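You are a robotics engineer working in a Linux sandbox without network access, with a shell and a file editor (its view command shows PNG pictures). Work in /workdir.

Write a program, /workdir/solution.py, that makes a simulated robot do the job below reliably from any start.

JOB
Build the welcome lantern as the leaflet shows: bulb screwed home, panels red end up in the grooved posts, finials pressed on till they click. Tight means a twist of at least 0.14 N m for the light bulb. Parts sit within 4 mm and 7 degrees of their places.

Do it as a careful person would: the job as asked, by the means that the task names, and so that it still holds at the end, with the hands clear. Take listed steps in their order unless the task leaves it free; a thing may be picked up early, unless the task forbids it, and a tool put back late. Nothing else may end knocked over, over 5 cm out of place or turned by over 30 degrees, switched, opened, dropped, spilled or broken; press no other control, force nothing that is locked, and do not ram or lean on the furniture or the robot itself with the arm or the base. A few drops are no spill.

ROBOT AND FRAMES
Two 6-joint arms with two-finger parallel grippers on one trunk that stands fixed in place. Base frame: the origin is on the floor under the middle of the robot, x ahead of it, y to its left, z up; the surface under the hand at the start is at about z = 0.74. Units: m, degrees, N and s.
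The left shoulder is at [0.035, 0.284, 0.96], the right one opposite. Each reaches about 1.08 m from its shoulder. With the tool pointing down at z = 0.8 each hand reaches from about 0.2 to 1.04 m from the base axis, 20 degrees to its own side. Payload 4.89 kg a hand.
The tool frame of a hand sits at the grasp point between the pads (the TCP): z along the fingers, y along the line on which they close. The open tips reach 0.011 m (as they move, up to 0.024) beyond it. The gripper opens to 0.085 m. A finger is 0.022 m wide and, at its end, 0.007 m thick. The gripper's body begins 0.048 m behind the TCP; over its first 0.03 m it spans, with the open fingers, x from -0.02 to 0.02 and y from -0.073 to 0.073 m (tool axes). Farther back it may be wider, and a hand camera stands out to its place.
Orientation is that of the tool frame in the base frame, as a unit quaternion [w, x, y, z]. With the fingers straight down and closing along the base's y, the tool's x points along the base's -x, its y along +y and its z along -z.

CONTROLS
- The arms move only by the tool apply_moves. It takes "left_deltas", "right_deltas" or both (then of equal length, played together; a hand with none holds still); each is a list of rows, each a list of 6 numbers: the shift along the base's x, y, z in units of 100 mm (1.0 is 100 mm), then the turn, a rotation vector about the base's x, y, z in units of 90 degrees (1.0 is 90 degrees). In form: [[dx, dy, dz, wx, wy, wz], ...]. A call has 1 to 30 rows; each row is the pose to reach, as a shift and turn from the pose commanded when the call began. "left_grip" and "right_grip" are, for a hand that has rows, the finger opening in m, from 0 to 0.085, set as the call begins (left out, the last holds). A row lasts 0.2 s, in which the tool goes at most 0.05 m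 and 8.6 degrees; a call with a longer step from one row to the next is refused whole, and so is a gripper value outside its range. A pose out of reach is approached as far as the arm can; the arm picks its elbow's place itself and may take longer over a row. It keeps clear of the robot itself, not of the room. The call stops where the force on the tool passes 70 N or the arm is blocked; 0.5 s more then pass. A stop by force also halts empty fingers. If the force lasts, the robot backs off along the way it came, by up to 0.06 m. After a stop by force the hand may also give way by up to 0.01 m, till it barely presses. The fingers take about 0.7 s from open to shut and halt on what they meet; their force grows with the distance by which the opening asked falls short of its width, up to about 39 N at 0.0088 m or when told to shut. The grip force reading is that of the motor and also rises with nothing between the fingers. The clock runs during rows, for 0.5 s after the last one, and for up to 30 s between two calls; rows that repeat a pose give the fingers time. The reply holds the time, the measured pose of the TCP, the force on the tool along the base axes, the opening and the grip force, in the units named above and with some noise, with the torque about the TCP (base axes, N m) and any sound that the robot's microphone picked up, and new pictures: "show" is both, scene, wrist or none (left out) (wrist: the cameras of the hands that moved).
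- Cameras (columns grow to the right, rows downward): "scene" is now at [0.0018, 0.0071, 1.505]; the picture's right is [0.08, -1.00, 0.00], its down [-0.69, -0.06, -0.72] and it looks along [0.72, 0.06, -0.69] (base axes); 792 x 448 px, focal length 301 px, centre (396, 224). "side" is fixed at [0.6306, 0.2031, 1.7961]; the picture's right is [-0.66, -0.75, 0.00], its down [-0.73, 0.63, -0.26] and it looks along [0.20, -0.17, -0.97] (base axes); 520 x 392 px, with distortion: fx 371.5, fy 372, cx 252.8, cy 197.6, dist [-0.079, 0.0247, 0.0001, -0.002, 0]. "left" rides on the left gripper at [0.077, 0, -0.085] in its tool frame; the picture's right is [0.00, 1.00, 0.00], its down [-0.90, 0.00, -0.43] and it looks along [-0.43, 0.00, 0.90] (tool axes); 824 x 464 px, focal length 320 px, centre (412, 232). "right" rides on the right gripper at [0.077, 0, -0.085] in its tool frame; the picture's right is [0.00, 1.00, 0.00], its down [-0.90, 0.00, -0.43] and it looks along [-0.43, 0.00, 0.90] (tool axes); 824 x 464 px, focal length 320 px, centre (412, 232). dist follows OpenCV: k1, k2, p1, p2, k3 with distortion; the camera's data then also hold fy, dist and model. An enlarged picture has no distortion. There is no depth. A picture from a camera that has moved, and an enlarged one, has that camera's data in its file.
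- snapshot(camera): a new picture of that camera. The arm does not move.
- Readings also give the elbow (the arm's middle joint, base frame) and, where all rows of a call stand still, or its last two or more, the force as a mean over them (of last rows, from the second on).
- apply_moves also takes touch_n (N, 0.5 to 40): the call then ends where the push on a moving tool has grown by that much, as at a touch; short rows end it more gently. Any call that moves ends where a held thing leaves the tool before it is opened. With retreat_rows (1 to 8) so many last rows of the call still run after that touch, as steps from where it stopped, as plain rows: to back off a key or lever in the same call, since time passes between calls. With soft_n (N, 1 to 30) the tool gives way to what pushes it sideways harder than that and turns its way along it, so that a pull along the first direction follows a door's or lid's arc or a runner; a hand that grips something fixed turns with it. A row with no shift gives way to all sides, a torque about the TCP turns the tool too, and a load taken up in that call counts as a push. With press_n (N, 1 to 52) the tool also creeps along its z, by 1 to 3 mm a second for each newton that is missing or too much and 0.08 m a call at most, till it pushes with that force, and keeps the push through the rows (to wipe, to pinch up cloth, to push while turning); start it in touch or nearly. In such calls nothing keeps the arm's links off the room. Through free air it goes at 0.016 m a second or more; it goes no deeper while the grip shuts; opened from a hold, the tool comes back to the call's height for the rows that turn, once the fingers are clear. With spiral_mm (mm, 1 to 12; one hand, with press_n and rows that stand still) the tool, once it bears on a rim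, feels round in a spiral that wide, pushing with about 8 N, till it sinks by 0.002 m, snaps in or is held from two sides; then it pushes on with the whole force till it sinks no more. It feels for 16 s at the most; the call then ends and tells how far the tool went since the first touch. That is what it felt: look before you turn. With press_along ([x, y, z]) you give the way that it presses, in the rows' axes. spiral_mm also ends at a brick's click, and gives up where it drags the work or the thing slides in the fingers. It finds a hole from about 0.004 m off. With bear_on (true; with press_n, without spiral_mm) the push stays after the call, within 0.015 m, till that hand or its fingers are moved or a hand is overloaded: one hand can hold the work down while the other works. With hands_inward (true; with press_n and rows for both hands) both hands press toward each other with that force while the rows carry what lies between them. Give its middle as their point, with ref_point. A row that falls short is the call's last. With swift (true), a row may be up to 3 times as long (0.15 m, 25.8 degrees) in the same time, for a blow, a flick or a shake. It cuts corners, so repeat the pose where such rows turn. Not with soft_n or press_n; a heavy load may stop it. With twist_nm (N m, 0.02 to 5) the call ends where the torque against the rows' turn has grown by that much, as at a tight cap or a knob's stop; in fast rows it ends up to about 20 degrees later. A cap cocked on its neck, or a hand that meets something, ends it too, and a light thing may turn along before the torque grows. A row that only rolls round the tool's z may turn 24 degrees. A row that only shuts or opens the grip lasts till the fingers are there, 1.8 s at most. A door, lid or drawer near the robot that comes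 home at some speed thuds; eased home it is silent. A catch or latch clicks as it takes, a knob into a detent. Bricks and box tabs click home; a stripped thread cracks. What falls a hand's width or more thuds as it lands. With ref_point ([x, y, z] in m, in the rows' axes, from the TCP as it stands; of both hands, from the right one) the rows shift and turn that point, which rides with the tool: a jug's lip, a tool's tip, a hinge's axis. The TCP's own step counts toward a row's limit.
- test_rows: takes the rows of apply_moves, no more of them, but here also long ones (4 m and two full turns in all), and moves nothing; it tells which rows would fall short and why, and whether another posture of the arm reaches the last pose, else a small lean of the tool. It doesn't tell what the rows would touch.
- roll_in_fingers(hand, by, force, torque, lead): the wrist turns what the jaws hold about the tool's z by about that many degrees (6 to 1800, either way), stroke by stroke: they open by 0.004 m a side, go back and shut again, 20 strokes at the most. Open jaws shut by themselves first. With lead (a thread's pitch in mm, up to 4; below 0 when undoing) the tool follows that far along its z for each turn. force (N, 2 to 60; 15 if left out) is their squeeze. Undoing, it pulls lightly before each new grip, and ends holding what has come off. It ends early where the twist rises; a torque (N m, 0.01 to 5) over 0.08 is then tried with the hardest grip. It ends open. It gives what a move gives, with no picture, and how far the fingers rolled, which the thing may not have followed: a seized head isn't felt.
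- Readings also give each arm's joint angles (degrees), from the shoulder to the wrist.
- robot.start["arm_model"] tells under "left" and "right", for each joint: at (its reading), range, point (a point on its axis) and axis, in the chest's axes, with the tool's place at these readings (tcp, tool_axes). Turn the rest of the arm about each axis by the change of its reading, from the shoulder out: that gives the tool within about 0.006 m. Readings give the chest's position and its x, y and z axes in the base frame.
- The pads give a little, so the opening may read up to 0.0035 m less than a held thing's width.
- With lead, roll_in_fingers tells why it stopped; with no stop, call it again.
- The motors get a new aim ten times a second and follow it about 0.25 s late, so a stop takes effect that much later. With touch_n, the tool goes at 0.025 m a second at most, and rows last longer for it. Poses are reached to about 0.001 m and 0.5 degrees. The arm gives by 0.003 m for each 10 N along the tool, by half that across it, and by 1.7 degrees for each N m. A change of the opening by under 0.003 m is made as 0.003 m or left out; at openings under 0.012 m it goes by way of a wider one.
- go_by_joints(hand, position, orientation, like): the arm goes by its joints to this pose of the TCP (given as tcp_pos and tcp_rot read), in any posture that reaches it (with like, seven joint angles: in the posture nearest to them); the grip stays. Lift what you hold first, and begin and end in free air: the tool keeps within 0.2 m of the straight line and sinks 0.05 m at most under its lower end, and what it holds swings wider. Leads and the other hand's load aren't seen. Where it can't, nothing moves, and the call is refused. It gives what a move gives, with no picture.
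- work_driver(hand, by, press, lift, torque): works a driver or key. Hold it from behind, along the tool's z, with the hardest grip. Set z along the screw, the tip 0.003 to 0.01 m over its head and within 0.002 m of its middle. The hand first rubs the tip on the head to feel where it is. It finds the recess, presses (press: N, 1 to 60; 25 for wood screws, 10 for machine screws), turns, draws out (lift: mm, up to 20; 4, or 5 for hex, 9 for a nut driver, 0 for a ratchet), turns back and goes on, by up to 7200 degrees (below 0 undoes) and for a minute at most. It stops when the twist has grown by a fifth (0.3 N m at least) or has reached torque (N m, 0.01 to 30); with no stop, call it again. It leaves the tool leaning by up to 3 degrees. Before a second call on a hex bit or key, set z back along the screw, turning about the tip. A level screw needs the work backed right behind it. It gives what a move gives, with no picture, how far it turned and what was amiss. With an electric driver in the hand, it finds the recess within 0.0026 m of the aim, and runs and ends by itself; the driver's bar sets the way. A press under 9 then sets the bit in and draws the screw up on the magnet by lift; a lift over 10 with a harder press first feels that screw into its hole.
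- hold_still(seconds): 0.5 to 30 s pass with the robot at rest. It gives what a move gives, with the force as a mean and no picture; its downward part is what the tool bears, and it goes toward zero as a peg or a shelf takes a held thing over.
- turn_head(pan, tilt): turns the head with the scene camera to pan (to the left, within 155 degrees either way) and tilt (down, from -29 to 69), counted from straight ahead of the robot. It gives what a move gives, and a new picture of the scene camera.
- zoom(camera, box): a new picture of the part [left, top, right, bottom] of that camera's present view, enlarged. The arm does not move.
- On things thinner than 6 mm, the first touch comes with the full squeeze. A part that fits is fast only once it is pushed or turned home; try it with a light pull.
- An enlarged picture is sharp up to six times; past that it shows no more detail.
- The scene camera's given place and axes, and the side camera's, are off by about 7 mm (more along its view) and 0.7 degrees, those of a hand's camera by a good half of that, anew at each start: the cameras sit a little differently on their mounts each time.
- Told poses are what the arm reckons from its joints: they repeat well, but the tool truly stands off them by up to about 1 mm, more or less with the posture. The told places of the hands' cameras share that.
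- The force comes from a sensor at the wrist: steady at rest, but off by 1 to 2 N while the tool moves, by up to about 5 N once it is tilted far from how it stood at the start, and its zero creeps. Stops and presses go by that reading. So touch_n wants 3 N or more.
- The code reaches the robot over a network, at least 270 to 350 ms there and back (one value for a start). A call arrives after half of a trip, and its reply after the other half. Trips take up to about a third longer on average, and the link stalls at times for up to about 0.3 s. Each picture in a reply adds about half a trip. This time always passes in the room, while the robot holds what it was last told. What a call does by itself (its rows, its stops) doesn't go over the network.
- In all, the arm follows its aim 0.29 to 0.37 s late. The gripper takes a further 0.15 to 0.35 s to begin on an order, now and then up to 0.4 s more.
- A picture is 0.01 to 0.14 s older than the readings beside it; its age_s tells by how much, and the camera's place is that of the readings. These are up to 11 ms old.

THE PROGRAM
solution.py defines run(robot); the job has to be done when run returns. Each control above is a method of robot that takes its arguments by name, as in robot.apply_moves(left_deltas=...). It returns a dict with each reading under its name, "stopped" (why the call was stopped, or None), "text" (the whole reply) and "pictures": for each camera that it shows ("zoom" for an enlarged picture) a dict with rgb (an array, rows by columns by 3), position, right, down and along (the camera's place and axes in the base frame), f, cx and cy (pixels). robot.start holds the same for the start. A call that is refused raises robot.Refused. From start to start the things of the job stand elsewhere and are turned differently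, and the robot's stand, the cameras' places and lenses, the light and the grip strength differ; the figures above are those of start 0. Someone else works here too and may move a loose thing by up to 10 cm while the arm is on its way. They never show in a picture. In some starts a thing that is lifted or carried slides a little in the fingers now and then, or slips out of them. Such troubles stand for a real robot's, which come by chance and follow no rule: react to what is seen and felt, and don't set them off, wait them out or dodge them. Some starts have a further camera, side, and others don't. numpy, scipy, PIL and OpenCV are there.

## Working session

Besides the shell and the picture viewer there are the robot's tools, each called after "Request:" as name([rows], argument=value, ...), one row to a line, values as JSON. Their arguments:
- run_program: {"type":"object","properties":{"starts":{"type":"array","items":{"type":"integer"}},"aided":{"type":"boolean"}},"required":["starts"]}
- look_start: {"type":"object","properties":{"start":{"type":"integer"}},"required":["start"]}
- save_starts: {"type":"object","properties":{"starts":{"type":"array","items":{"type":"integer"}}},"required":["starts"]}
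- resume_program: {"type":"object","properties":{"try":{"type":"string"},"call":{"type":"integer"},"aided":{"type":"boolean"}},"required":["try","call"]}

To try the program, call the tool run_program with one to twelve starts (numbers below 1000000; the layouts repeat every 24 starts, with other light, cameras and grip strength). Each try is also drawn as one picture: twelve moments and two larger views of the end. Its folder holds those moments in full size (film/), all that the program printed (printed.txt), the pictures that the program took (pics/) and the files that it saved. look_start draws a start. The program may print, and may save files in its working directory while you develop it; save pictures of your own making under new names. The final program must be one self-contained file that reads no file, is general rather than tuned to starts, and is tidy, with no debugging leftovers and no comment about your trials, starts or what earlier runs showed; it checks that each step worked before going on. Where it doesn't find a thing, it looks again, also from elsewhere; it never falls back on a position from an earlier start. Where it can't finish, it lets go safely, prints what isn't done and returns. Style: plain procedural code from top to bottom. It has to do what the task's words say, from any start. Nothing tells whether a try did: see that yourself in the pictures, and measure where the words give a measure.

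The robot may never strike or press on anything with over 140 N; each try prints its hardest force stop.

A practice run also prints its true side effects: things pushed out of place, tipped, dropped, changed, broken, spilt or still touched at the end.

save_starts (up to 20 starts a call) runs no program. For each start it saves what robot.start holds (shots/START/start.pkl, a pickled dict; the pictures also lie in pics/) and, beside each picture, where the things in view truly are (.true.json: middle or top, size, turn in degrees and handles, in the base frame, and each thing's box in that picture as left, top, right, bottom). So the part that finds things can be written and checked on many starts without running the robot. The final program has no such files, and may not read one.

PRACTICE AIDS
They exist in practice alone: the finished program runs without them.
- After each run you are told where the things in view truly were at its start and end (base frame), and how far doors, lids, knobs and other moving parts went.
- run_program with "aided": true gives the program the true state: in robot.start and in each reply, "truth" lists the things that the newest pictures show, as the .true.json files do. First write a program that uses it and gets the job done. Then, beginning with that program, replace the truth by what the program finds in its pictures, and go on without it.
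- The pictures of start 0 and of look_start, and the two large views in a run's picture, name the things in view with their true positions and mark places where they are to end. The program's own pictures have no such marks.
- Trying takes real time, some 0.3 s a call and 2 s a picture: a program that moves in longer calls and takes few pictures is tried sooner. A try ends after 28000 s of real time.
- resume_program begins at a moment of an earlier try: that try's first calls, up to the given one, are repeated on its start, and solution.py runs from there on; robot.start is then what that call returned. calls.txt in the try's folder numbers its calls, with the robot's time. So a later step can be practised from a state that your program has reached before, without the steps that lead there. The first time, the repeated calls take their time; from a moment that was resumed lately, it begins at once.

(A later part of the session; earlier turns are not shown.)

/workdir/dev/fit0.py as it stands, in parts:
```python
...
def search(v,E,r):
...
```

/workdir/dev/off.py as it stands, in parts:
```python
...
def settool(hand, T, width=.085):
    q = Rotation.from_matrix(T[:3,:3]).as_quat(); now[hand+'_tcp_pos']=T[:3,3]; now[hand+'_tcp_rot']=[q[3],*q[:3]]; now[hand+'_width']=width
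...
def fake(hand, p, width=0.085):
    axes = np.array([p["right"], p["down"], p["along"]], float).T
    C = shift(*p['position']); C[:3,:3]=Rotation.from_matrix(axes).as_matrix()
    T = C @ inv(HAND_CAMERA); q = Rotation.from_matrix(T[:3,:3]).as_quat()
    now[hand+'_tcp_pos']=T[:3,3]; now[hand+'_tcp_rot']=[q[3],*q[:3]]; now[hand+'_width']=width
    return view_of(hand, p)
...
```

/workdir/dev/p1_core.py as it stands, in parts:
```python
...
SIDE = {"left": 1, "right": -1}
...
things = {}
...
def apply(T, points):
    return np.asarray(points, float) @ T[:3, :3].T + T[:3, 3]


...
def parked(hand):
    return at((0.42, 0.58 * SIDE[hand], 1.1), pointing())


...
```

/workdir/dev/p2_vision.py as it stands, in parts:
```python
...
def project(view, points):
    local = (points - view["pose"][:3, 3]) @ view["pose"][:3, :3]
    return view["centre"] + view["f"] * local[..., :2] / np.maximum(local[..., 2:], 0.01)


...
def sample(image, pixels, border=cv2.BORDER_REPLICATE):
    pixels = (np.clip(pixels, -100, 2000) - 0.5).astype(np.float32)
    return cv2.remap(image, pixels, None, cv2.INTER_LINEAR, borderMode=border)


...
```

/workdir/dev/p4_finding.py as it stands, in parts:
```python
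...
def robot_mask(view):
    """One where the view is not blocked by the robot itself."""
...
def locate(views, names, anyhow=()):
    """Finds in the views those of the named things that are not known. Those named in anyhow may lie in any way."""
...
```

```bash
cd /workdir && cat dev/p3_looking.py && cat dev/p7_job.py
```

```text
# ---------------------------------------------------------------- looking at one thing

UPRIGHT = np.eye(4)
STEEP, SLANTED = ((-13, 0), (10, 0)), ((25, 0), (38, 0))
# How each kind rests on the table, at heading zero; the usual way comes first (the frame lies on a spacer).
RESTING = {
    "base": [shift(z=0.03)],
    "ring": [UPRIGHT, shift(-0.007, 0, 0.026) @ turn(Y, 90)],
    "bulb": [shift(z=height) @ turn(Y, a) for height, a in ((0.0205, 72), (0.02, 80), (0.0205, 100), (-0.0075, 180))],
    "post": [shift(0.065, 0, 0.01) @ turn(Y, 90)],
    "panel": [shift(0.064, 0, 0.002) @ turn(Y, 90) @ turn(Z, 90)],
    "frame": [shift(z=0.022), shift(z=0.008)],
    "finial": [shift(-0.012, 0, 0.0083) @ turn(Y, 84), UPRIGHT],
    "post rack": [UPRIGHT],
    "panel rack": [UPRIGHT],
    "leaflet": [turn(Y, 29)],
}
# Parts that may roll every way between the pads, and the height on their axis at which they are held.
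BELLY = {"bulb": 0, "finial": 0.0142}


def extent(name, T):
    return bulk_balls(name, T)[:, :3]


def middle(name, T):
    return apply(T, BULK[kind_of(name)][0][0])


def viewpoints(hand, point, distance, slants):
    """The hand's camera in all free places from which it faces the point; slants are (tilt, roll) of the tool."""
    for far in (distance, 1.3 * distance, 1.7 * distance):
        back = shift(0.233 * far - 0.077, 0, 0.085 - 0.972 * far)
        poses = np.array([at(point, pointing(yaw, tilt)) @ turn(Z, roll) @ back
                          for tilt, roll in slants for yaw in range(-170, 180, 20)])
        poses = poses[within_reach(posture(hand, poses), ARM_SPAN - 0.01)]
        if len(poses):
            poses = poses[clearance(hand, posture(hand, poses), 0.085) > 0.03]
        if len(poses) > 2:
            break
    if not len(poses):
        raise Trouble("there is no place to look from")
    return [camera_at(hand, T) for T in poses]


def in_sight(camera, name, T):
    """The share of the part's outline that the camera would see."""
    return len(outline(camera, name, T, 40)[0]) / 40


def look_from_elsewhere(hand, name, T, views, slants=STEEP + SLANTED, margin=0.015):
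    """A picture of the part from the viewpoint close at hand that adds most to the views taken so far."""
    point, points = middle(name, T), extent(name, T)
    faces = {"post": [0, 1], "panel": [1]}.get(kind_of(name))

    def merit(camera):
        sight = unit(camera["told"][:3, 3] - point)
        change = [min(np.linalg.norm(sight - unit(v["told"][:3, 3] - point)), 0.6)
                  + min(apart(camera["tool"], v["tool"])[1], 90) / 250 for v in views]
        sides = min(*abs(sight @ T[:3, faces]), 0.5) if faces and views else 0
        return (min(change, default=3 * sight[2]) + 2 * sides + in_sight(camera, name, T)
                - apart(camera["tool"], tool(hand))[1] / 600)

    cameras = viewpoints(hand, point, 0.2 + np.ptp(points, axis=0).max() / 2, slants)
    travel(hand, max(cameras, key=merit)["tool"], 0.085)
    return take_picture(hand, points, margin)


def calibrate(hand):
    """Finds how the hand's camera really sits on its mount, from pictures of the base at differing slants."""
    park(OTHER[hand])
    views, B = [], things["base"]
    for slant in ((0, 0), (35, 0), (30, 90), (35, 180), (30, -90), (20, 0)):
        try:
            view = look_from_elsewhere(hand, "base", B, views, [slant], 0.02)
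        except Trouble:
            continue
        sight = unit(B[:3, 3] - view["pose"][:3, 3])
        guesses = [shift(*sight * d) @ turn_about(B, a) for a in (0, -3, 3, -6, 6) for d in np.arange(-0.024, 0.025, 0.006)]
        view["base"], share = best_fit("base", guesses, [view], UPRIGHT, (0.02, 0.02, 0.02, 1, 1, 8), (X, Y), 0.025)
        log('  cal view', hand, round(share, 2)) #D
        if share > 0.6:
            views.append(view)
    if len(views) < 4:
        raise Trouble("the base is not where it was seen")

    def posed(values):
        error = nudge(values[:6])
        return ({"base": turn_about(shift(*values[6:8]) @ B, values[8])},
                [dict(view, pose=view["told"] @ error) for view in views])

    spread = np.array([0.008] * 3 + [0.4] * 3 + [0.02, 0.02, 5])

    def misses(x):
        poses, cameras = posed(x * spread)
        return np.concatenate([x] + [(project(camera, extent("base", poses["base"])[::9])
                                      - project(view, extent("base", view["base"])[::9])).ravel()
                                     for camera, view in zip(cameras, views)])

    first = least_squares(misses, np.zeros(9), loss="soft_l1").x * spread
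    values, shares = adjust(["base"], views, lambda v: posed(first + v), spread / 3, (5, 3, 3))
    log('calibrated', hand, len(views), (first + values).round(4).tolist(), shares) #D
    if shares["base"] < 0.65:
        raise Trouble("the pictures of the base do not agree")
    mount_error[hand] = nudge((first + values)[:6])
    things.update(posed(first + values)[0])


def turn_about(T, degrees, point=None):
    """T, turned about the upright through the point (its own origin if none is given)."""
    point = T[:3, 3] if point is None else point
    return shift(*point) @ turn(Z, degrees) @ shift(*-point) @ T


def lookalikes(name, T, askew=False):
    """Poses that colours hardly tell from T: a panel's lean, an upturned bulb, a post's ends and, with askew, its roll."""
    kind = kind_of(name)
    if kind == "panel" and lean(T) < 9:
        return [at(T[:3, 3], turn(Z, heading(T[:3, 0])) @ turn(X, a)) for a in (0, -2.7, 2.7, -5.4, 5.4)]
    if kind == "bulb":
        return [T, shift(*T[:2, 3], TABLE) @ RESTING[kind][-1]]
    if kind != "post":
        return [T]
    ends = [UPRIGHT] if lean(T) < 10 else [UPRIGHT, shift(z=-0.065) @ turn(X, 180) @ shift(z=0.065)]
    return [T @ U @ turn(Z, a) for U in ends for a in range(0, 90, 18 if askew else 90)]


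def read_ends(name, T, views):
    """The post's pose, turned end for end if its tenon and pin fit the pictures better that way."""
    def share(U):
        cameras = [dict(view, around=dict(view["around"], **{name: U})) for view in views]
        return refine("post ends", U, cameras, UPRIGHT, [0.0005] * 3 + [0] * 3, (4, 3))[1]

    if lean(T) > 10: log('      ends', [round(share(U), 2) for U in lookalikes(name, T)]) #D
    return max(lookalikes(name, T), key=share)


def groove_marks(view, name, T):
    """For each of the post's four sides, how much darker its middle is than its flanks; nan where it is not seen."""
    marks = np.full(4, np.nan)
    view = dict(view, around=dict(view["around"], **{name: T}))
    for side in range(4):
        S = T @ turn(Z, 90 * side)
        rows = np.array([[apply(S, (0.01, y, z)) for z in np.linspace(-0.105, -0.008, 16)]
                         for y in (-0.0063, 0.0063, -0.0018, -0.0006, 0.0006, 0.0018)])
        pixels = project(view, rows)
        seen = ((pixels > 2) & (pixels < view["size"] - 2)).all((0, 2))
        seen &= ~hidden(view, rows.reshape(-1, 3)).reshape(6, -1).any(0)
        sight = unit(view["pose"][:3, 3] - rows[0, 8]) @ S[:3, :3]
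        if sight[0] > max(0.2, 0.5 * abs(sight[1])) and seen.sum() > 3:
            tones = np.log(sample(view["tone"], pixels).sum(2)[:, seen])
            marks[side] = np.median(tones[:2].min(0) - tones[2:], axis=1).max()
    return marks


def read_grooves(name, T, views):
    """The post's pose, turned so that its x and y axes point out of the grooves; and whether that is clear."""
    marks = np.array([groove_marks(view, name, T) for view in views])
    said = np.nan_to_num(np.clip((marks - 0.17) / 0.14, -1, 1)).sum(0)
    x, y = said[0] - said[2], said[1] - said[3]
    log('      grooves', marks.round(2).tolist(), round(x, 2), round(y, 2)) #D
    return T @ turn(Z, heading(np.where([x < 0, y < 0], -1, 1)) - 45), min(abs(x), abs(y)) > 0.6


def examine(name, views):
    """Measures a loose part anew from all of these views. Tells whether they leave no doubt about its pose."""
    kind, T = kind_of(name), things[name]
    guesses = [turn_about(U, a, middle(name, T)) for U in lookalikes(name, T) for a in (0, -5, 5)]
    if kind in ("finial", "bulb") and len(views) < 3:
        guesses += [turn_about(T, a, middle(name, T)) for a in range(12, 360, 12)]
        spot = shift(*middle(name, T)[:2], TABLE)
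        guesses += [spot @ turn(Z, a) @ R for R in RESTING[kind] for a in range(0, 360 if round(lean(R)) % 180 else 1, 12)]
    starts = likely_poses(name, guesses, views, (X, Y), 0.012, 5)
    T, share = max((refine(name, U, views, UPRIGHT, (0.004, 0.004, 0, 0, 0, 6), (12, 7, 4, 3, 3)) for U in starts),
                   key=lambda fit: fit[1])
    sure = len(views) > 1
    if sure:
        tried = [(T, (5, 3, 3))] + [(U, (16, 11, 7, 5, 3, 3)) for U in starts[:3]]
        U, better = max((refine(name, U, views, UPRIGHT, [0.004] * 3 + [12] * 3, radii) for U, radii in tried),
                        key=lambda fit: fit[1])
        T = U if better > share + 0.04 else T
        if kind == "post":
            T, sure = read_grooves(name, read_ends(name, T, views), views)
        share = refine(name, T, views[-1:], UPRIGHT, [0.0005] * 3 + [0] * 3, (4, 3))[1]
    note('examine ' + name, views[-1]['hand'], views[-1], [(name, T)], share) #D
    if share < (0.5 if sure else 0.25):
        doubted.append((name, things.pop(name)))
        raise Trouble(f"the {kind} is not where it was seen")
    things[name] = T
    return sure


def inspect(hand, name):
    """Looks at a loose part from above and from aside, and at a post till its grooves are clear."""
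    park(OTHER[hand])
    views = []
    for _ in range(4):
        views.append(look_from_elsewhere(hand, name, things[name], views))
        if examine(name, views):
            return views
    raise Trouble("the grooves of a post cannot be made out")


def watch(hand):
    """Brings the other hand's camera to where it sees the held part, as far as may be along the line of the grip."""
    name, grip = held[hand]
    T = tool(hand) @ grip
    point = (middle(name, T) + things["base"][:3, 3] + 0.05 * Z) / 2

    def merit(camera):
        sight = unit(camera["told"][:3, 3] - middle(name, T))
        squarely = min(abs(sight @ tool(hand)[:3, 1]), 0.4 if kind_of(name) in ("finial", "ring") else 0.7)
        return (squarely + 1.5 * in_sight(camera, name, T) + 0.7 * in_sight(camera, "base", things["base"])
                - 0.1 * strain(OTHER[hand], camera["tool"])[0] - apart(camera["tool"], tool(OTHER[hand]))[1] / 900)

    cameras = viewpoints(OTHER[hand], point, 0.37, ((32, 0), (44, 0), (56, 0)))
    with contextlib.suppress(InTheWay):
        travel(OTHER[hand], max(cameras, key=merit)["tool"], 0.085)


def fit_base(view, span=0.005):
    B = things["base"]
    return best_fit("base", [turn_about(B, a) for a in (0, -1.5, 1.5)], [view], UPRIGHT,
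                    (0.003, 0.003, 0.001, 0, 0, 2), (X, Y), span, 2)


def onto_pin(B, finial, views):
    """The lantern's pose, shifted by as much as the pin under the held finial stands off its place."""
    place = min((B @ poses[0] for poses in PLACES["finial"]), key=lambda T: apart(T, finial)[0])
    views = [dict(view, around={"finial": finial, "frame": B @ mounted["frame"][1]}) for view in views]
    pin, share = best_fit("pin", [place], views, UPRIGHT, (0.0015, 0.0015, 0.0003, 0, 0, 0), (X, Y), 0.002, 1)
    log('    pin', (difference(place, pin)[0] * 1000).round(1), round(share, 2)); now['pin'] = pin #D
    return shift(*difference(place, pin)[0][:2]) @ B if share > 0.4 else B


def fit_held(hand, views):
    """From pictures of the held part and of the lantern by both cameras: the poses of both, and how well they fit."""
    name, grip = held[hand]
    F = tool(hand)
    (theirs, their_share), (own, own_share) = fit_base(views[2]), fit_base(views[3])
    # The held part may hide so much of the lantern from its own hand's camera that this fit tells nothing.
    own_share *= in_sight(views[3], "base", own) > 0.11
    offset = own[:3, 3] - theirs[:3, 3]
    if min(their_share, own_share) < 0.5 or np.linalg.norm(offset) > 0.004:
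        own, offset = own if own_share > their_share else theirs, np.zeros(3)
    B = at(own[:3, 3] * [1, 1, 0] + things["base"][2, 3] * Z, own)

    def cameras(change):
        return [dict(view, pose=shift(*(offset + change) * (view["hand"] != hand)) @ view["pose"],
                     around=dict(view["around"], base=B)) for view in views]

    pivot = F @ shift(z=0.012)
    seats_in_hand, spread = [grip], [0.003, 0.0005, 0.003, 0.5, 3, 0.7]
    if kind_of(name) in BELLY:
        belly, sideways = shift(z=BELLY[kind_of(name)]), unit(np.cross(grip[1, :3], Z))
        seats_in_hand = [grip @ belly @ turn(sideways, a) @ inv(belly) for a in (0, -5, 5, -10, 10, -15, 15)]
        spread = [0.003, 0.001, 0.003, 3, 3, 3]
    if kind_of(name) in ("post", "panel"):
        seats_in_hand = [inv(F) @ shift(z=-slid) @ F @ grip for slid in (0, 0.015, 0.03)]
    guesses = [pivot @ turn(Y, a) @ inv(pivot) @ F @ G for a in sorted(range(-36, 37, 3), key=abs) for G in seats_in_hand]
    found, _ = best_fit(name, guesses, cameras(0)[:2], F, spread, (F[:3, 0], F[:3, 2]), 0.009, 3 + len(guesses) // 40)

    def posed(values):
        return ({"base": turn_about(shift(*values[6:8]) @ B, values[8]),
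                 name: pivot @ nudge(values[:6]) @ inv(pivot) @ found}, cameras(values[9:]))

    values, shares = adjust(["base", name], views, posed, spread + [0.001, 0.001, 1] + [0.0008] * 3, (5, 3, 3))
    poses, cameras = posed(values)
    now['fit'] = (cameras, (offset + values[9:]) * 1000, own_share, their_share) #D
    if kind_of(name) == "finial":
        poses["base"] = onto_pin(poses["base"], poses[name], cameras[:2])
    return poses, shares


def measure_held(hand):
    """Measures, with both hands' cameras, how the part sits in the fingers and where the lantern stands."""
    name, grip = held[hand]
    lantern = np.vstack([extent(part, things[part]) for part in ["base", *mounted]])
    views = [take_picture(h, points) for points in (extent(name, tool(hand) @ grip), lantern) for h in (OTHER[hand], hand)]
    poses, shares = fit_held(hand, views)
    for camera in now['fit'][0][1:]: show(dict(camera, around=dict(camera['around'], **poses)), poses.items(), 'held ' + name) #D
    note('held ' + name, OTHER[hand], now['fit'][0][0], [(n, poses[n]) for n in (name, 'base')], shares[name]) #D
    d, w = difference(grip, inv(tool(hand)) @ poses[name]); log('    in-hand', (d * 1000).round(1), w.round(1), 'base', (difference(things['base'], poses['base'])[0] * 1000).round(1)[:2], 'cam', now['fit'][1].round(1), 'share %.2f' % shares['base']) #D
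    if shares["base"] < 0.45:
        raise Trouble("the base is not where it was seen")
    place_base(poses["base"])
    if shares[name] > 0.45:
        held[hand] = (name, inv(tool(hand)) @ poses[name])


# ---------------------------------------------------------------- the steps of the job

ORDER = ("ring", "bulb", "post", "panel", "frame", "finial")
BUILDING_SPOT = np.array([0.71, 0.0])


def tool_over(point, name, width, beyond, tilts=(0,)):
    """The hand and the pose, as upright as may be, that put a point so far beyond the TCP at this place on a part."""
    best = (np.inf, None, None)
    poses = np.array([at(point, pointing(yaw, tilt)) for yaw in range(-90, 91, 15) for tilt in tilts]) @ shift(z=-beyond)
    for hand in SIDE:
        costs = awkwardness(hand, poses, width, [name]) + strain(hand, shift(z=0.04) @ poses) + lean(poses @ DOWN) / 3
        if costs.min() < best[0]:
            best = (costs.min(), hand, poses[costs.argmin()])
    if best[1] is None:
        raise Trouble(f"the {kind_of(name)} is out of reach")
    park(OTHER[best[1]])
    return best[1:]


def find_base_again(hand):
    """Measures the base after it was handled, which may have turned it."""
    B = things["base"]
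    view = look_from_elsewhere(hand, "base", B, [])
    B, share = best_fit("base", [turn_about(B, a) for a in sorted(range(-32, 33, 4), key=abs)], [view], UPRIGHT,
                        (0.01, 0.01, 0, 0, 0, 5), (X, Y), 0.012)
    note('base again', hand, view, [('base', B)], share) #D
    if share < 0.55:
        del things["base"]
        raise Trouble("the base is not where it was seen")
    place_base(B)


def bring_base_near():
    """Sets the base where both hands reach all round the lantern."""
    small = {name: things.pop(name) for name in small_loose_parts()}
    spots = free_spots("base", BUILDING_SPOT, 0.12)
    things.update(small)
    if not spots or farthest(spots[0]) > farthest(things["base"][:3, 3]) - 0.02:
        return

    def in_the_way(name):
        return name not in things or np.linalg.norm((middle(name, things[name]) - spots[0])[:2]) < 0.135

    for name in filter(in_the_way, small):
        lay_aside(name, spots[0] + lattice(*[np.linspace(-0.11, 0.11, 5)] * 2, [0]))
    if any(map(in_the_way, small)):
        raise Trouble("the spot for the base may not be clear yet")
    goals = [(at(spots[0] + 0.03 * Z, things["base"]), 0)]
    hand = take("base", lambda: goals, 0.025)
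    if hand is not None:
        set_down(hand, goals, 0.006)
        find_base_again(hand)


def farthest(point):
    return max(np.linalg.norm((point - shoulder(hand))[:2]) for hand in SIDE)


def bulb_height(hand):
    """How far the middle of the globe is above the base."""
    T = things["bulb"]
    view = look_from_elsewhere(hand, "bulb", T, [], SLANTED)
    seat = mounted.pop("bulb")
    place_base(things["base"])
    B, _ = fit_base(dict(view, around={}), 0.003)
    T, _ = best_fit("bulb", [B @ shift(z=0.062)], [dict(view, around={"base": B})], UPRIGHT,
                    (0.0003, 0.0003, 0.005, 0, 0, 0), (Z, 0 * Z), 0.008)
    note('bulb height', hand, view, [('bulb', T)], _); log('   bulb height', T[2, 3] - B[2, 3]) #D
    mounted["bulb"] = seat
    place_base(things["base"])
    return T[2, 3] - B[2, 3]


def tighten_bulb():
    """Screws the bulb in till it is tight, and looks whether it has gone down all the way."""
    hand, G = tool_over(things["bulb"][:3, 3], "bulb", 0.06, 0.004)
    travel(hand, shift(z=0.045) @ G, 0.06)
    straight(hand, shift(z=0.02) @ G)
    settle(hand, shift(z=0.02) @ G)
    stopped = straight(hand, G, 0.004, touch_n=6)
    for _ in range(5):
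        stopped = stopped or call("roll_in_fingers", hand=hand, by=600, force=15, torque=0.22, lead=2.8)["stopped"]
    log('   screwed', stopped, G[2, 3] - tool(hand)[2, 3]) #D
    straight(hand, shift(z=0.05) @ tool(hand), grip=0.06)
    find_base_again(hand)
    height = bulb_height(hand)
    mounted["bulb"] = (0, shift(z=height))
    place_base(things["base"])
    if "hold nothing" in (stopped or ""):
        del mounted["bulb"], things["bulb"]
        place_base(things["base"])
    if "torque asked for" not in (stopped or "") or height > 0.0635:
        raise Trouble("the bulb is not screwed home")


def press_finial(name):
    """Presses a finial with the shut fingertips, harder and harder, till it clicks."""
    hand, G = tool_over(things[name][:3, 3] + 0.025 * Z, name, 0, fingertip(0), (0, 7, 14, 21))
    travel(hand, shift(z=0.03) @ G, 0)
    set_grip(hand, 0)
    now["clicked"] = False
    high = lower(hand, G)
    for push in (12, 20, 28, 36, 44, 52, 52):
        if now["clicked"] or not -0.003 < high < 0.007:
            break
        play(hand, [tool(hand)] * 4, press_n=push, press_along=[0, 0, -1])
    log('   pressed', name, 'first touch', round(high, 4), 'push', push, 'now', round(tool(hand)[2, 3] - G[2, 3], 4), now['clicked']) #D
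    home = now["clicked"] or -0.003 < high < 0.007 and tool(hand)[2, 3] - G[2, 3] < 0.0008
    straight(hand, shift(z=0.03) @ G, 0.006)
    if not home:
        del mounted[name], things[name]
        place_base(things["base"])
        raise Trouble("a finial did not click")


def get_to_know_the_table():
    """Finds the large things, calibrates both hands' cameras on the base, and then finds everything."""
    views = look_round(tries["survey"] > 1)
    things.clear()
    locate(views, NAMES[:5])
    for hand in SIDE:
        calibrate(hand)
    B = things["base"]
    things.clear()
    locate(views, NAMES)
    place_base(B if apart(B, things["base"])[0] < 0.01 else things["base"])


def look_again():
    """Finds what is lost, and what may have been pushed."""
    views = look_round(True)
    for name in [name for name in LARGE_THINGS if name in things and name not in mounted]:
        things[name], share = best_fit(name, [things[name]], views, UPRIGHT, (0.003, 0.003, 0, 0, 0, 3), (X, Y), 0.006)
        log('  still there?', name, fmt(things[name]), round(share, 2)) #D
        if share < 0.62:
            del things[name]
    lost = [name for name in NAMES if name not in things and kind_of(name) in PLACES and name not in mounted]
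    for name in small_loose_parts():
        del things[name]
    if "base" not in things:
        for name in mounted:
            things.pop(name, None)
        locate(views, ["base"])
        done.discard("base")
    place_base(min((things["base"] @ Q for Q in QUARTERS), key=lambda B: apart(B, now["base was"])[1]))
    locate(views, NAMES, lost)


def next_step(last):
    """The next thing to do, as (title, function, arguments); None when all is done."""
    if "survey" not in done:
        return "survey", get_to_know_the_table, ()
    search = "search", look_again, ()
    if "base" not in things or last == "trouble" or last != "search" and any(name not in things for name in NAMES):
        return search
    if "base" not in done and not mounted and farthest(things["base"][:3, 3]) > 0.79 and tries["base"] < 8:
        return "base", bring_base_near, ()
    for kind in ORDER:
        now["turn"] = kind
        names = [name for name in NAMES if kind_of(name) == kind]
        for name in names:
            if name in mounted and f"{name} fast" not in done and kind in ("bulb", "finial"):
                return (f"{name} fast", tighten_bulb, ()) if kind == "bulb" else (f"{name} fast", press_finial, (name,))
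        loose = [name for name in names if name in things and name not in mounted]
        if loose:
            name = min(loose, key=lambda name: (not seat_of(name), tries[name] // 4))
            return name, mount, (name,)
        if any(name not in things for name in names):
            return search
    return None


def feel_along(hand, goal):
    """A gentle straight move that goes as far as it can."""
    with contextlib.suppress(Trouble):
        straight(hand, goal, 0.006, touch_n=5 if hand in held else 10)


def come_clear():
    """Puts back what a hand holds, or else lowers it onto what is under it, and draws both hands away."""
    for hand in SIDE:
        if hand not in held and opening(hand) < 0.08 and tool(hand)[2, 3] < TABLE + 0.35:
            feel_along(hand, shift(z=0.01) @ tool(hand) @ STANDOFF)
    for hand, (name, _) in list(held.items()):
        with contextlib.suppress(Trouble):
            park(OTHER[hand])
            put_back(hand)
        if hand in held:
            feel_along(hand, shift(z=-0.25) @ tool(hand))
        if hand in held:
            with contextlib.suppress(Trouble):
                let_go(hand)
            del things[name]
    for hand in SIDE:
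        try:
            park(hand)
        except Trouble:
            feel_along(hand, shift(z=0.02) @ tool(hand) @ STANDOFF)


def run(robot):
    """Takes the steps in the leaflet's order. After a trouble it comes clear, looks round anew and tries again."""
    now.update(robot.start, robot=robot, table=shift(0.45, 0, TABLE))
    if RESUME: load_state(robot, RESUME) #D
    title = None
    while (step := next_step(title)) and tries[step[0]] < (30 if step[0] == "search" else 12):
        title, action, arguments = step
        tries[title] += 1
        log('=====', title, now['t']) #D
        try:
            action(*arguments)
            done.add(title)
        except (Trouble, LookupError, ValueError) as trouble:
            if not isinstance(trouble, Trouble): log(__import__("traceback").format_exc()) #D
            print(f"{title}: {trouble}")
            log('TROUBLE', title, trouble); call('zoom', camera='scene', box=[236, 90, 556, 290]) #D
            come_clear()
            title = "trouble"
    come_clear()
    call('zoom', camera='scene', box=[296, 140, 496, 280]) #D
    undone = [name for name in NAMES if kind_of(name) in ORDER
              and (name not in mounted or kind_of(name) in ("bulb", "finial") and f"{name} fast" not in done)]
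    print("Not done: " + ", ".join(undone) if undone else "The lantern is built.")
```

```bash
cd /workdir && cat > /tmp/sat.py <<'E'
import glob,cv2,numpy as np,re
res={}
for d in sorted(glob.glob('runs/*_start*')):
    s=int(d.split('start')[1])
    if s in res: continue
    r=[]
    for h in ('left','right','scene'):
        im=cv2.imread(f'{d}/pics/000_{h}.png')
        if im is None: r=None;break
        g=cv2.GaussianBlur(im,(0,0),1.5)
        r.append(((g.min(2)>=250).mean(),(g.max(2)>=250).mean(),np.percentile(g.reshape(-1,3),75,axis=0)[::-1]))
    if r: res[s]=r
print(len(res))
for s,r in sorted(res.items()):
    if max(r[0][1],r[1][1])>0.03: print(s,*['%.2f %.2f %s'%(a,b,c.astype(int)) for a,b,c in r],sep=' | ')
E
python3 /tmp/sat.py
```

```text
108
17 | 0.00 0.16 [243 222 201] | 0.00 0.00 [198 189 172] | 0.00 0.00 [187 182 169]
60 | 0.00 0.00 [200 193 183] | 0.00 0.06 [232 218 197] | 0.00 0.00 [162 160 155]
67 | 0.00 0.00 [203 199 191] | 0.00 0.14 [240 229 212] | 0.01 0.02 [210 207 203]
69 | 0.00 0.00 [212 202 186] | 0.22 0.32 [254 254 245] | 0.03 0.05 [222 221 222]
169 | 0.01 0.15 [240 235 219] | 0.00 0.00 [196 187 179] | 0.01 0.02 [200 197 196]
172 | 0.00 0.00 [186 178 166] | 0.22 0.25 [248 244 228] | 0.02 0.03 [217 213 209]
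177 | 0.00 0.03 [236 219 202] | 0.00 0.00 [224 212 195] | 0.03 0.05 [220 220 220]
185 | 0.00 0.00 [204 199 188] | 0.01 0.37 [254 238 213] | 0.00 0.00 [193 189 183]
190 | 0.01 0.31 [254 249 232] | 0.00 0.00 [203 196 181] | 0.00 0.02 [201 211 210]
196 | 0.36 0.48 [255 255 255] | 0.00 0.00 [203 197 185] | 0.02 0.08 [227 225 221][ WARN:0@0.008] global loadsave.cpp:275 findDecoder imread_('runs/002_start0/pics/000_left.png'): can't open/read file: check file path/integrity
[ WARN:0@0.008] global loadsave.cpp:275 findDecoder imread_('runs/003_start0/pics/000_left.png'): can't open/read file: check file path/integrity
[ WARN:0@0.008] global loadsave.cpp:275 findDecoder imread_('runs/004_start0/pics/000_left.png'): can't open/read file: check file path/integrity
[ WARN:0@0.008] global loadsave.cpp:275 findDecoder imread_('runs/005_start0/pics/000_left.png'): can't open/read file: check file path/integrity
[ WARN:0@0.008] global loadsave.cpp:275 findDecoder imread_('runs/006_start24/pics/000_left.png'): can't open/read file: check file path/integrity
[ WARN:0@0.008] global loadsave.cpp:275 findDecoder imread_('runs/006_start25/pics/000_left.png'): can't open/read file: check file path/integrity
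[ WARN:0@0.008] global loadsave.cpp:275 findDecoder imread_('runs/006_start26/pics/000_left.png'): can't open/read file: check file path/integrity
[ WARN:0@0.008] global loadsave.cpp:275 findDecoder imread_('runs/006_start27/pics/000_left.png'): can't open/read file: check file path/integrity
[ WARN:0@0.008] global loadsave.cpp:275 findDecoder imread_('runs/006_start28/pics/000_left.png'): can't open/read file: check file path/integrity
[ WARN:0@0.008] global loadsave.cpp:275 findDecoder imread_('runs/006_start29/pics/000_left.png'): can't open/read file: check file path/integrity
[ WARN:0@0.008] global loadsave.cpp:275 findDecoder imread_('runs/007_start0/pics/000_left.png'): can't open/read file: check file path/integrity
[ WARN:0@0.008] global loadsave.cpp:275 findDecoder imread_('runs/008_start0/pics/000_left.png'): can't open/read file: check file path/integrity
[ WARN:0@0.008] global loadsave.cpp:275 findDecoder imread_('runs/009_start0/pics/000_left.png'): can't open/read file: check file path/integrity
[ WARN:0@0.008] global loadsave.cpp:275 findDecoder imread_('runs/010_start0/pics/000_left.png'): can't open/read file: check file path/integrity
[ WARN:0@0.008] global loadsave.cpp:275 findDecoder imread_('runs/011_start0/pics/000_left.png'): can't open/read file: check file path/integrity
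[ WARN:0@0.008] global loadsave.cpp:275 findDecoder imread_('runs/012_start0/pics/000_left.png'): can't open/read file: check file path/integrity
[ WARN:0@0.008] global loadsave.cpp:275 findDecoder imread_('runs/013_start0/pics/000_left.png'): can't open/read file: check file path/integrity
[ WARN:0@0.008] global loadsave.cpp:275 findDecoder imread_('runs/014_start0/pics/000_left.png'): can't open/read file: check file path/integrity
[ WARN:0@0.008] global loadsave.cpp:275 findDecoder imread_('runs/014_start1/pics/000_left.png'): can't open/read file: check file path/integrity
[ WARN:0@0.008] global loadsave.cpp:275 findDecoder imread_('runs/015_start0/pics/000_left.png'): can't open/read file: check file path/integrity
[ WARN:0@0.008] global loadsave.cpp:275 findDecoder imread_('runs/015_start1/pics/000_left.png'): can't open/read file: check file path/integrity
[ WARN:0@0.008] global loadsave.cpp:275 findDecoder imread_('runs/016_start1/pics/000_left.png'): can't open/read file: check file path/integrity
[ WARN:0@0.008] global loadsave.cpp:275 findDecoder imread_('runs/017_start24/pics/000_left.png'): can't open/read file: check file path/integrity
[ WARN:0@0.008] global loadsave.cpp:275 findDecoder imread_('runs/017_start25/pics/000_left.png'): can't open/read file: check file path/integrity
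[ WARN:0@0.008] global loadsave.cpp:275 findDecoder imread_('runs/017_start26/pics/000_left.png'): can't open/read file: check file path/integrity
[ WARN:0@0.008] global loadsave.cpp:275 findDecoder imread_('runs/017_start27/pics/000_left.png'): can't open/read file: check file path/integrity
[ WARN:0@0.008] global loadsave.cpp:275 findDecoder imread_('runs/017_start28/pics/000_left.png'): can't open/read file: check file path/integrity
[ WARN:0@0.008] global loadsave.cpp:275 findDecoder imread_('runs/017_start29/pics/000_left.png'): can't open/read file: check file path/integrity
[ WARN:0@0.008] global loadsave.cpp:275 findDecoder imread_('runs/017_start30/pics/000_left.png'): can't open/read file: check file path/integrity
[ WARN:0@0.008] global loadsave.cpp:275 findDecoder imread_('runs/017_start31/pics/000_left.png'): can't open/read file: check file path/integrity
[ WARN:0@0.008] global loadsave.cpp:275 findDecoder imread_('runs/017_start32/pics/000_left.png'): can't open/read file: check file path/integrity
[ WARN:0@0.008] global loadsave.cpp:275 findDecoder imread_('runs/017_start33/pics/000_left.png'): can't open/read file: check file path/integrity
[ WARN:0@0.008] global loadsave.cpp:275 findDecoder imread_('runs/017_start34/pics/000_left.png'): can't open/read file: check file path/integrity
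[ WARN:0@0.008] global loadsave.cpp:275 findDecoder imread_('runs/017_start35/pics/000_left.png'): can't open/read file: check file path/integrity
[ WARN:0@0.008] global loadsave.cpp:275 findDecoder imread_('runs/018_start1/pics/000_left.png'): can't open/read file: check file path/integrity
[ WARN:0@0.008] global loadsave.cpp:275 findDecoder imread_('runs/018_start2/pics/000_left.png'): can't open/read file: check file path/integrity
[ WARN:0@0.008] global loadsave.cpp:275 findDecoder imread_('runs/018_start3/pics/000_left.png'): can't open/read file: check file path/integrity
[ WARN:0@0.009] global loadsave.cpp:275 findDecoder imread_('runs/018_start4/pics/000_left.png'): can't open/read file: check file path/integrity
[ WARN:0@0.009] global loadsave.cpp:275 findDecoder imread_('runs/019_start48/pics/000_left.png'): can't open/read file: check file path/integrity
[ WARN:0@0.009] global loadsave.cpp:275 findDecoder imread_('runs/019_start49/pics/000_left.png'): can't open/read file: check file path/integrity
[ WARN:0@0.009] global loadsave.cpp:275 findDecoder imread_('runs/019_start50/pics/000_left.png'): can't open/read file: check file path/integrity
[ WARN:0@0.009] global loadsave.cpp:275 findDecoder imread_('runs/019_start51/pics/000_left.png'): can't open/read file: check file path/integrity
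[ WARN:0@0.009] global loadsave.cpp:275 findDecoder imread_('runs/019_start52/pics/000_left.png'): can't open/read file: check file path/integrity
[ WARN:0@0.009] global loadsave.cpp:275 findDecoder imread_('runs/019_start53/pics/000_left.png'): can't open/read file: check file path/integrity
[ WARN:0@0.009] global loadsave.cpp:275 findDecoder imread_('runs/019_start54/pics/000_left.png'): can't open/read file: check file path/integrity
[ WARN:0@0.009] global loadsave.cpp:275 findDecoder imread_('runs/019_start55/pics/000_left.png'): can't open/read file: check file path/integrity
[ WARN:0@0.009] global loadsave.cpp:275 findDecoder imread_('runs/019_start56/pics/000_left.png'): can't open/read file: check file path/integrity
[ WARN:0@0.009] global loadsave.cpp:275 findDecoder imread_('runs/019_start57/pics/000_left.png'): can't open/read file: check file path/integrity
[ WARN:0@0.009] global loadsave.cpp:275 findDecoder imread_('runs/019_start58/pics/000_left.png'): can't open/read file: check file path/integrity
[ WARN:0@0.009] global loadsave.cpp:275 findDecoder imread_('runs/019_start59/pics/000_left.png'): can't open/read file: check file path/integrity
[ WARN:0@0.009] global loadsave.cpp:275 findDecoder imread_('runs/020_start1/pics/000_left.png'): can't open/read file: check file path/integrity
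[ WARN:0@0.009] global loadsave.cpp:275 findDecoder imread_('runs/020_start2/pics/000_left.png'): can't open/read file: check file path/integrity
[ WARN:0@0.009] global loadsave.cpp:275 findDecoder imread_('runs/020_start3/pics/000_left.png'): can't open/read file: check file path/integrity
[ WARN:0@0.009] global loadsave.cpp:275 findDecoder imread_('runs/021_start3/pics/000_left.png'): can't open/read file: check file path/integrity
[ WARN:0@0.009] global loadsave.cpp:275 findDecoder imread_('runs/022_start3/pics/000_left.png'): can't open/read file: check file path/integrity
[ WARN:0@0.009] global loadsave.cpp:275 findDecoder imread_('runs/023_start3/pics/000_left.png'): can't open/read file: check file path/integrity
[ WARN:0@0.009] global loadsave.cpp:275 findDecoder imread_('runs/024_start72/pics/000_left.png'): can't open/read file: check file path/integrity
[ WARN:0@0.009] global loadsave.cpp:275 findDecoder imread_('runs/024_start73/pics/000_left.png'): can't open/read file: check file path/integrity
[ WARN:0@0.009] global loadsave.cpp:275 findDecoder imread_('runs/024_start74/pics/000_left.png'): can't open/read file: check file path/integrity
[ WARN:0@0.009] global loadsave.cpp:275 findDecoder imread_('runs/024_start75/pics/000_left.png'): can't open/read file: check file path/integrity
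[ WARN:0@0.009] global loadsave.cpp:275 findDecoder imread_('runs/024_start76/pics/000_left.png'): can't open/read file: check file path/integrity
[ WARN:0@0.009] global loadsave.cpp:275 findDecoder imread_('runs/024_start77/pics/000_left.png'): can't open/read file: check file path/integrity
[ WARN:0@0.009] global loadsave.cpp:275 findDecoder imread_('runs/024_start78/pics/000_left.png'): can't open/read file: check file path/integrity
[ WARN:0@0.009] global loadsave.cpp:275 findDecoder imread_('runs/024_start79/pics/000_left.png'): can't open/read file: check file path/integrity
[ WARN:0@0.009] global loadsave.cpp:275 findDecoder imread_('runs/024_start80/pics/000_left.png'): can't open/read file: check file path/integrity
[ WARN:0@0.009] global loadsave.cpp:275 findDecoder imread_('runs/024_start81/pics/000_left.png'): can't open/read file: check file path/integrity
[ WARN:0@0.009] global loadsave.cpp:275 findDecoder imread_('runs/024_start82/pics/000_left.png'): can't open/read file: check file path/integrity
[ WARN:0@0.009] global loadsave.cpp:275 findDecoder imread_('runs/024_start83/pics/000_left.png'): can't open/read file: check file path/integrity
[ WARN:0@0.009] global loadsave.cpp:275 findDecoder imread_('runs/025_start100/pics/000_left.png'): can't open/read file: check file path/integrity
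[ WARN:0@0.009] global loadsave.cpp:275 findDecoder imread_('runs/025_start101/pics/000_left.png'): can't open/read file: check file path/integrity
[ WARN:0@0.009] global loadsave.cpp:275 findDecoder imread_('runs/025_start102/pics/000_left.png'): can't open/read file: check file path/integrity
[ WARN:0@0.009] global loadsave.cpp:275 findDecoder imread_('runs/025_start103/pics/000_left.png'): can't open/read file: check file path/integrity
[ WARN:0@0.009] global loadsave.cpp:275 findDecoder imread_('runs/025_start104/pics/000_left.png'): can't open/read file: check file path/integrity
[ WARN:0@0.009] global loadsave.cpp:275 findDecoder imread_('runs/025_start105/pics/000_left.png'): can't open/read file: check file path/integrity
[ WARN:0@0.009] global loadsave.cpp:275 findDecoder imread_('runs/025_start106/pics/000_left.png'): can't open/read file: check file path/integrity
[ WARN:0@0.009] global loadsave.cpp:275 findDecoder imread_('runs/025_start107/pics/000_left.png'): can't open/read file: check file path/integrity
[ WARN:0@0.009] global loadsave.cpp:275 findDecoder imread_('runs/025_start96/pics/000_left.png'): can't open/read file: check file path/integrity
[ WARN:0@0.009] global loadsave.cpp:275 findDecoder imread_('runs/025_start97/pics/000_left.png'): can't open/read file: check file path/integrity
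[ WARN:0@0.009] global loadsave.cpp:275 findDecoder imread_('runs/025_start98/pics/000_left.png'): can't open/read file: check file path/integrity
[ WARN:0@0.009] global loadsave.cpp:275 findDecoder imread_('runs/025_start99/pics/000_left.png'): can't open/read file: check file path/integrity
[ WARN:0@0.009] global loadsave.cpp:275 findDecoder imread_('runs/026_start76/pics/000_left.png'): can't open/read file: check file path/integrity
[ WARN:0@0.009] global loadsave.cpp:275 findDecoder imread_('runs/027_start72/pics/000_left.png'): can't open/read file: check file path/integrity
[ WARN:0@0.009] global loadsave.cpp:275 findDecoder imread_('runs/028_start105/pics/000_left.png'): can't open/read file: check file path/integrity
[ WARN:0@0.009] global loadsave.cpp:275 findDecoder imread_('runs/029_start79/pics/000_left.png'): can't open/read file: check file path/integrity
[ WARN:0@0.009] global loadsave.cpp:275 findDecoder imread_('runs/030_start79/pics/000_left.png'): can't open/read file: check file path/integrity
```

```bash
cd /workdir && cat dev/mo.py; ls runs | grep -E 'start(69|172|185|190|196)$'; python3 - <<'E'
import cv2,numpy as np
d='/workdir/runs/045_start196/pics/'
ims=[cv2.imread(d+f+'.png') for f in ('004_left','007_left','010_left','020_right')]
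cv2.imwrite('/tmp/m.png',np.vstack([np.hstack(ims[:2]),np.hstack(ims[2:])]))
E
```

```text
import sys, cv2, glob, numpy as np
run=sys.argv[1]; ks=list(map(int,sys.argv[2:]))
ims=[cv2.resize(cv2.imread(sorted(glob.glob(f'/workdir/runs/{run}/o{k:03d}_*.jpg'))[0]),(660,372)) for k in ks]
if len(ims)%2: ims.append(ims[0]*0)
cv2.imwrite('/tmp/m.png',np.vstack([np.hstack(ims[i:i+2]) for i in range(0,len(ims),2)]))
038_start69
039_start172
043_start185
043_start190
045_start196
```

View /tmp/m.png

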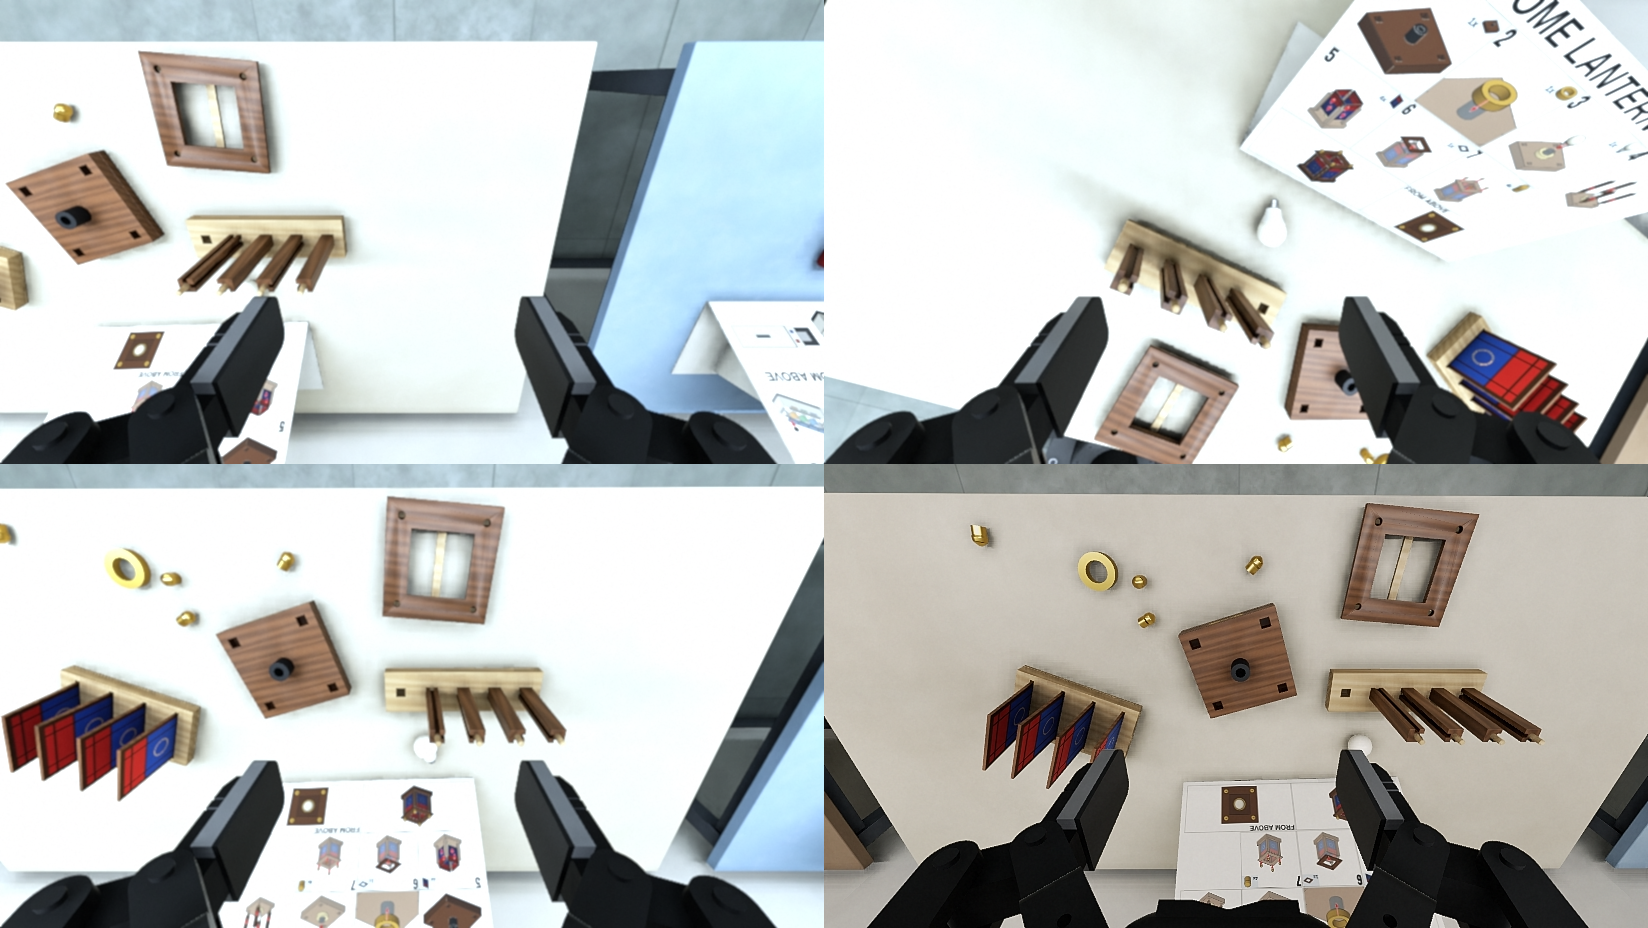

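```bash
cd /workdir && ls shots | tr '\n' ' '; echo; ls shots/0 shots/0/pics; python3 -c "
import json
for t in json.load(open('shots/4/pics/000_scene.true.json'))[:30] if isinstance(json.load(open('shots/4/pics/000_scene.true.json')),list) else [json.load(open('shots/4/pics/000_scene.true.json'))]: print(str(t)[:200])
"; grep -n "def nearest_truth" -A14 dev/dbg.py; cat dev/par.sh; nproc; ls runs | grep -E '^03[0-9]' | tr '\n' ' '
```

```text
0 1 10 11 2 3 4 5 6 7 8 9 
shots/0:
pics
start.pkl

shots/0/pics:
000_left.json
000_left.png
000_left.true.json
000_right.json
000_right.png
000_right.true.json
000_scene.json
000_scene.png
000_scene.true.json
000_side.json
000_side.png
000_side.true.json
{'time_s': 0.0, 'things': [{'name': 'lantern base', 'centre': [0.813, -0.089, 0.768], 'size': [0.15, 0.15, 0.056], 'yaw': -73.0, 'tilt': 0, 'foot_top_z': [0.74, 0.796], 'box': [342, 187, 404, 236]}, {
41:def nearest_truth(name, T, views=None):
42-    c = [t for t in (sum((v.get('truth') or [] for v in views), []) if views else now.get('truth') or []) if t['name'].endswith(kind_of(name))]
43-    if not c: return ''
44-    m = apply(T, {'post': (0, 0, -.064), 'bulb': (0, 0, -.0145), 'base': (0, 0, -.002)}.get(kind_of(name), BULK[kind_of(name)][0][0]))
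45-    t = min(c, key=lambda t: np.linalg.norm(np.array(t['centre']) - m))
46-    return 'err %s yaw %s tilt %s' % (((m - t['centre']) * 1000).round().astype(int), int(t['yaw']), t['tilt'])
47-def note(tag, hand, view, items, share):
48-    view = dict(view, around=dict(view['around'], **dict(items)))
49-    show(view, items, tag)
50-    log('%3d t%4.0f' % (now['nv'], now['t']), tag, hand, fmt(items[0][1]) if items else '', 'share %.2f' % share, nearest_truth(*items[0]) if items else '')
51-RESUME = None
52-def save_state(tag):
53-    pickle.dump(dict(things=things, mounted=mounted, held=held, mount_error=mount_error, done=done, t=now['t'],
54-                     now={k: now[k] for k in ('table', 'table top', 'turn', 'taken from', 'held width', 't grip', 'base was') if k in now}), open(f'state_{tag}.pkl', 'wb'))
55-def load_state(robot, path):
#!/bin/bash
# usage: dev/par.sh script.py args...  (splits args over two processes)
s=$1; shift; a=(); b=(); i=0
for x in "$@"; do if (( i % 2 )); then b+=($x); else a+=($x); fi; i=$((i+1)); done
export OMP_NUM_THREADS=1
python3 $s "${a[@]}" > /tmp/a.txt 2>&1 & python3 $s "${b[@]}" > /tmp/b.txt 2>&1; wait; cat /tmp/a.txt /tmp/b.txt
2
030_start79 031_start120 031_start121 031_start122 031_start123 031_start124 031_start125 031_start126 031_start127 031_start128 031_start129 031_start130 031_start131 032_start128 033_start144 033_start145 033_start146 033_start147 033_start148 033_start149 033_start150 033_start151 033_start152 033_start153 033_start154 033_start155 034_start149 035_start149 036_start12 036_start13 036_start14 036_start15 036_start16 036_start17 036_start18 036_start19 036_start20 036_start21 036_start22 036_start23 037_start36 037_start37 037_start38 037_start39 037_start40 037_start41 037_start42 037_start43 037_start44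 037_start45 037_start46 037_start47 038_start60 038_start61 038_start62 038_start63 038_start64 038_start65 038_start66 038_start67 038_start68 038_start69 038_start70 038_start71 039_start168 039_start169 039_start170 039_start171 039_start172 039_start173 039_start174 039_start175 039_start176 039_start177 039_start178 039_start179 
```

```bash
cd /workdir && cat > dev/sv.py <<'E'
exec(open('/workdir/dev/off.py').read())
import time, re
def truth_of(s):
    l=s%24
    for d in sorted(glob.glob('/workdir/runs/*_start*')):
        if int(d.split('start')[1])%24!=l: continue
        fs=sorted(glob.glob(d+'/v*survey.pkl'))[:6]
        if len(fs)==6:
            tr=[pickle.load(open(f,'rb')).get('truth') for f in fs]
            if all(tr): return sum(tr,[])
    fs=glob.glob(f'/workdir/shots/{l}/pics/*.true.json')
    return sum((json.load(open(f))['things'] for f in fs),[])
def survey(s, gains=None, first=0):
    d=sorted(glob.glob(f'/workdir/runs/*_start{s}'))
    d=[x for x in d if os.path.exists(x+'/pics/000_left.png')][0]
    fs=[f for f in sorted(glob.glob(d+'/pics/*.png')) if re.search(r'_(left|right)\.png',f) and '/000_' not in f][first:first+6]
    vs=[]
    for f in fs:
        h=re.search(r'_(left|right)\.png',f).group(1)
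        for _h in SIDE: settool(_h, parked(_h))
        p=json.load(open(f[:-4]+'.json')); rgb=cv2.imread(f)[...,::-1].astype(np.float32)
        if gains and h in gains:
            ref=np.percentile(cv2.GaussianBlur(cv2.imread(d+f'/pics/000_{h}.png')[...,::-1].copy(),(0,0),1.5).reshape(-1,3),75,axis=0)
            rgb=np.clip(rgb*np.array(gains[h])/ref,0,255).round()
        p['rgb']=rgb; vs.append(fake(h,p))
    return vs
E
cat > /tmp/t.py <<'E'
exec(open('/workdir/dev/sv.py').read())
T={l:truth_of(l) for l in range(24)}
print({l:len(t) for l,t in T.items()}, {t['name'] for t in T[0]})
pickle.dump(T,open('/tmp/truths.pkl','wb'))
E
python3 /tmp/t.py
```

```text
{0: 96, 1: 96, 2: 96, 3: 96, 4: 96, 5: 96, 6: 96, 7: 96, 8: 96, 9: 96, 10: 96, 11: 96, 12: 96, 13: 96, 14: 96, 15: 96, 16: 96, 17: 96, 18: 96, 19: 96, 20: 96, 21: 96, 22: 96, 23: 96} {'light bulb', 'brass ring', 'brass finial', 'silk panel', 'lantern base', 'top frame', 'grooved post'}
```

```bash
cd /workdir && cat > /tmp/t.py <<'E'
exec(open('/workdir/dev/sv.py').read())
ims=[]
for s in (180,181,183,186,193,199):
    vs=survey(s); things.clear(); locate(vs,['leaflet'])
    T=things['leaflet']
    P=np.stack(np.meshgrid(np.arange(0.23,-0.23,-0.001),np.arange(0.32,-0.02,-0.001)),-1)
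    P=np.dstack([0*P[...,0],P]); 
    W=apply(T,P.reshape(-1,3)).reshape(P.shape)
    v=max(vs,key=lambda v:(sample(robot_mask(v),project(v,W),cv2.BORDER_CONSTANT)).mean())
    im=sample(v['rgb'],project(v,W),cv2.BORDER_CONSTANT)[...,::-1].astype(np.uint8).copy()
    for y in range(-200,201,50): cv2.line(im,(230-y,330),(230-y,340),(0,0,255)); cv2.putText(im,str(y),(220-y,328),0,.3,(0,0,255))
    for z in range(0,301,50): cv2.line(im,(0,320-z),(8,320-z),(0,0,255)); cv2.putText(im,str(z),(0,318-z),0,.3,(0,0,255))
    ims.append(im)
cv2.imwrite('/tmp/m.png',np.vstack([np.hstack(ims[:3]),np.hstack(ims[3:])]))
E
python3 /tmp/t.py
```

```text
  found leaflet (1.058 0.126 0.740) yaw -3 lean 29>-3 merit 0.58 
  found leaflet (1.080 0.149 0.740) yaw 1 lean 29>1 merit 0.47 
  found leaflet (1.067 0.214 0.740) yaw -6 lean 29>-6 merit 0.55 
  found leaflet (1.051 0.120 0.740) yaw 4 lean 29>4 merit 0.61 
  found leaflet (1.056 -0.019 0.740) yaw -8 lean 29>-8 merit 0.59 
  found leaflet (1.085 -0.069 0.740) yaw -4 lean 29>-4 merit 0.57 
```

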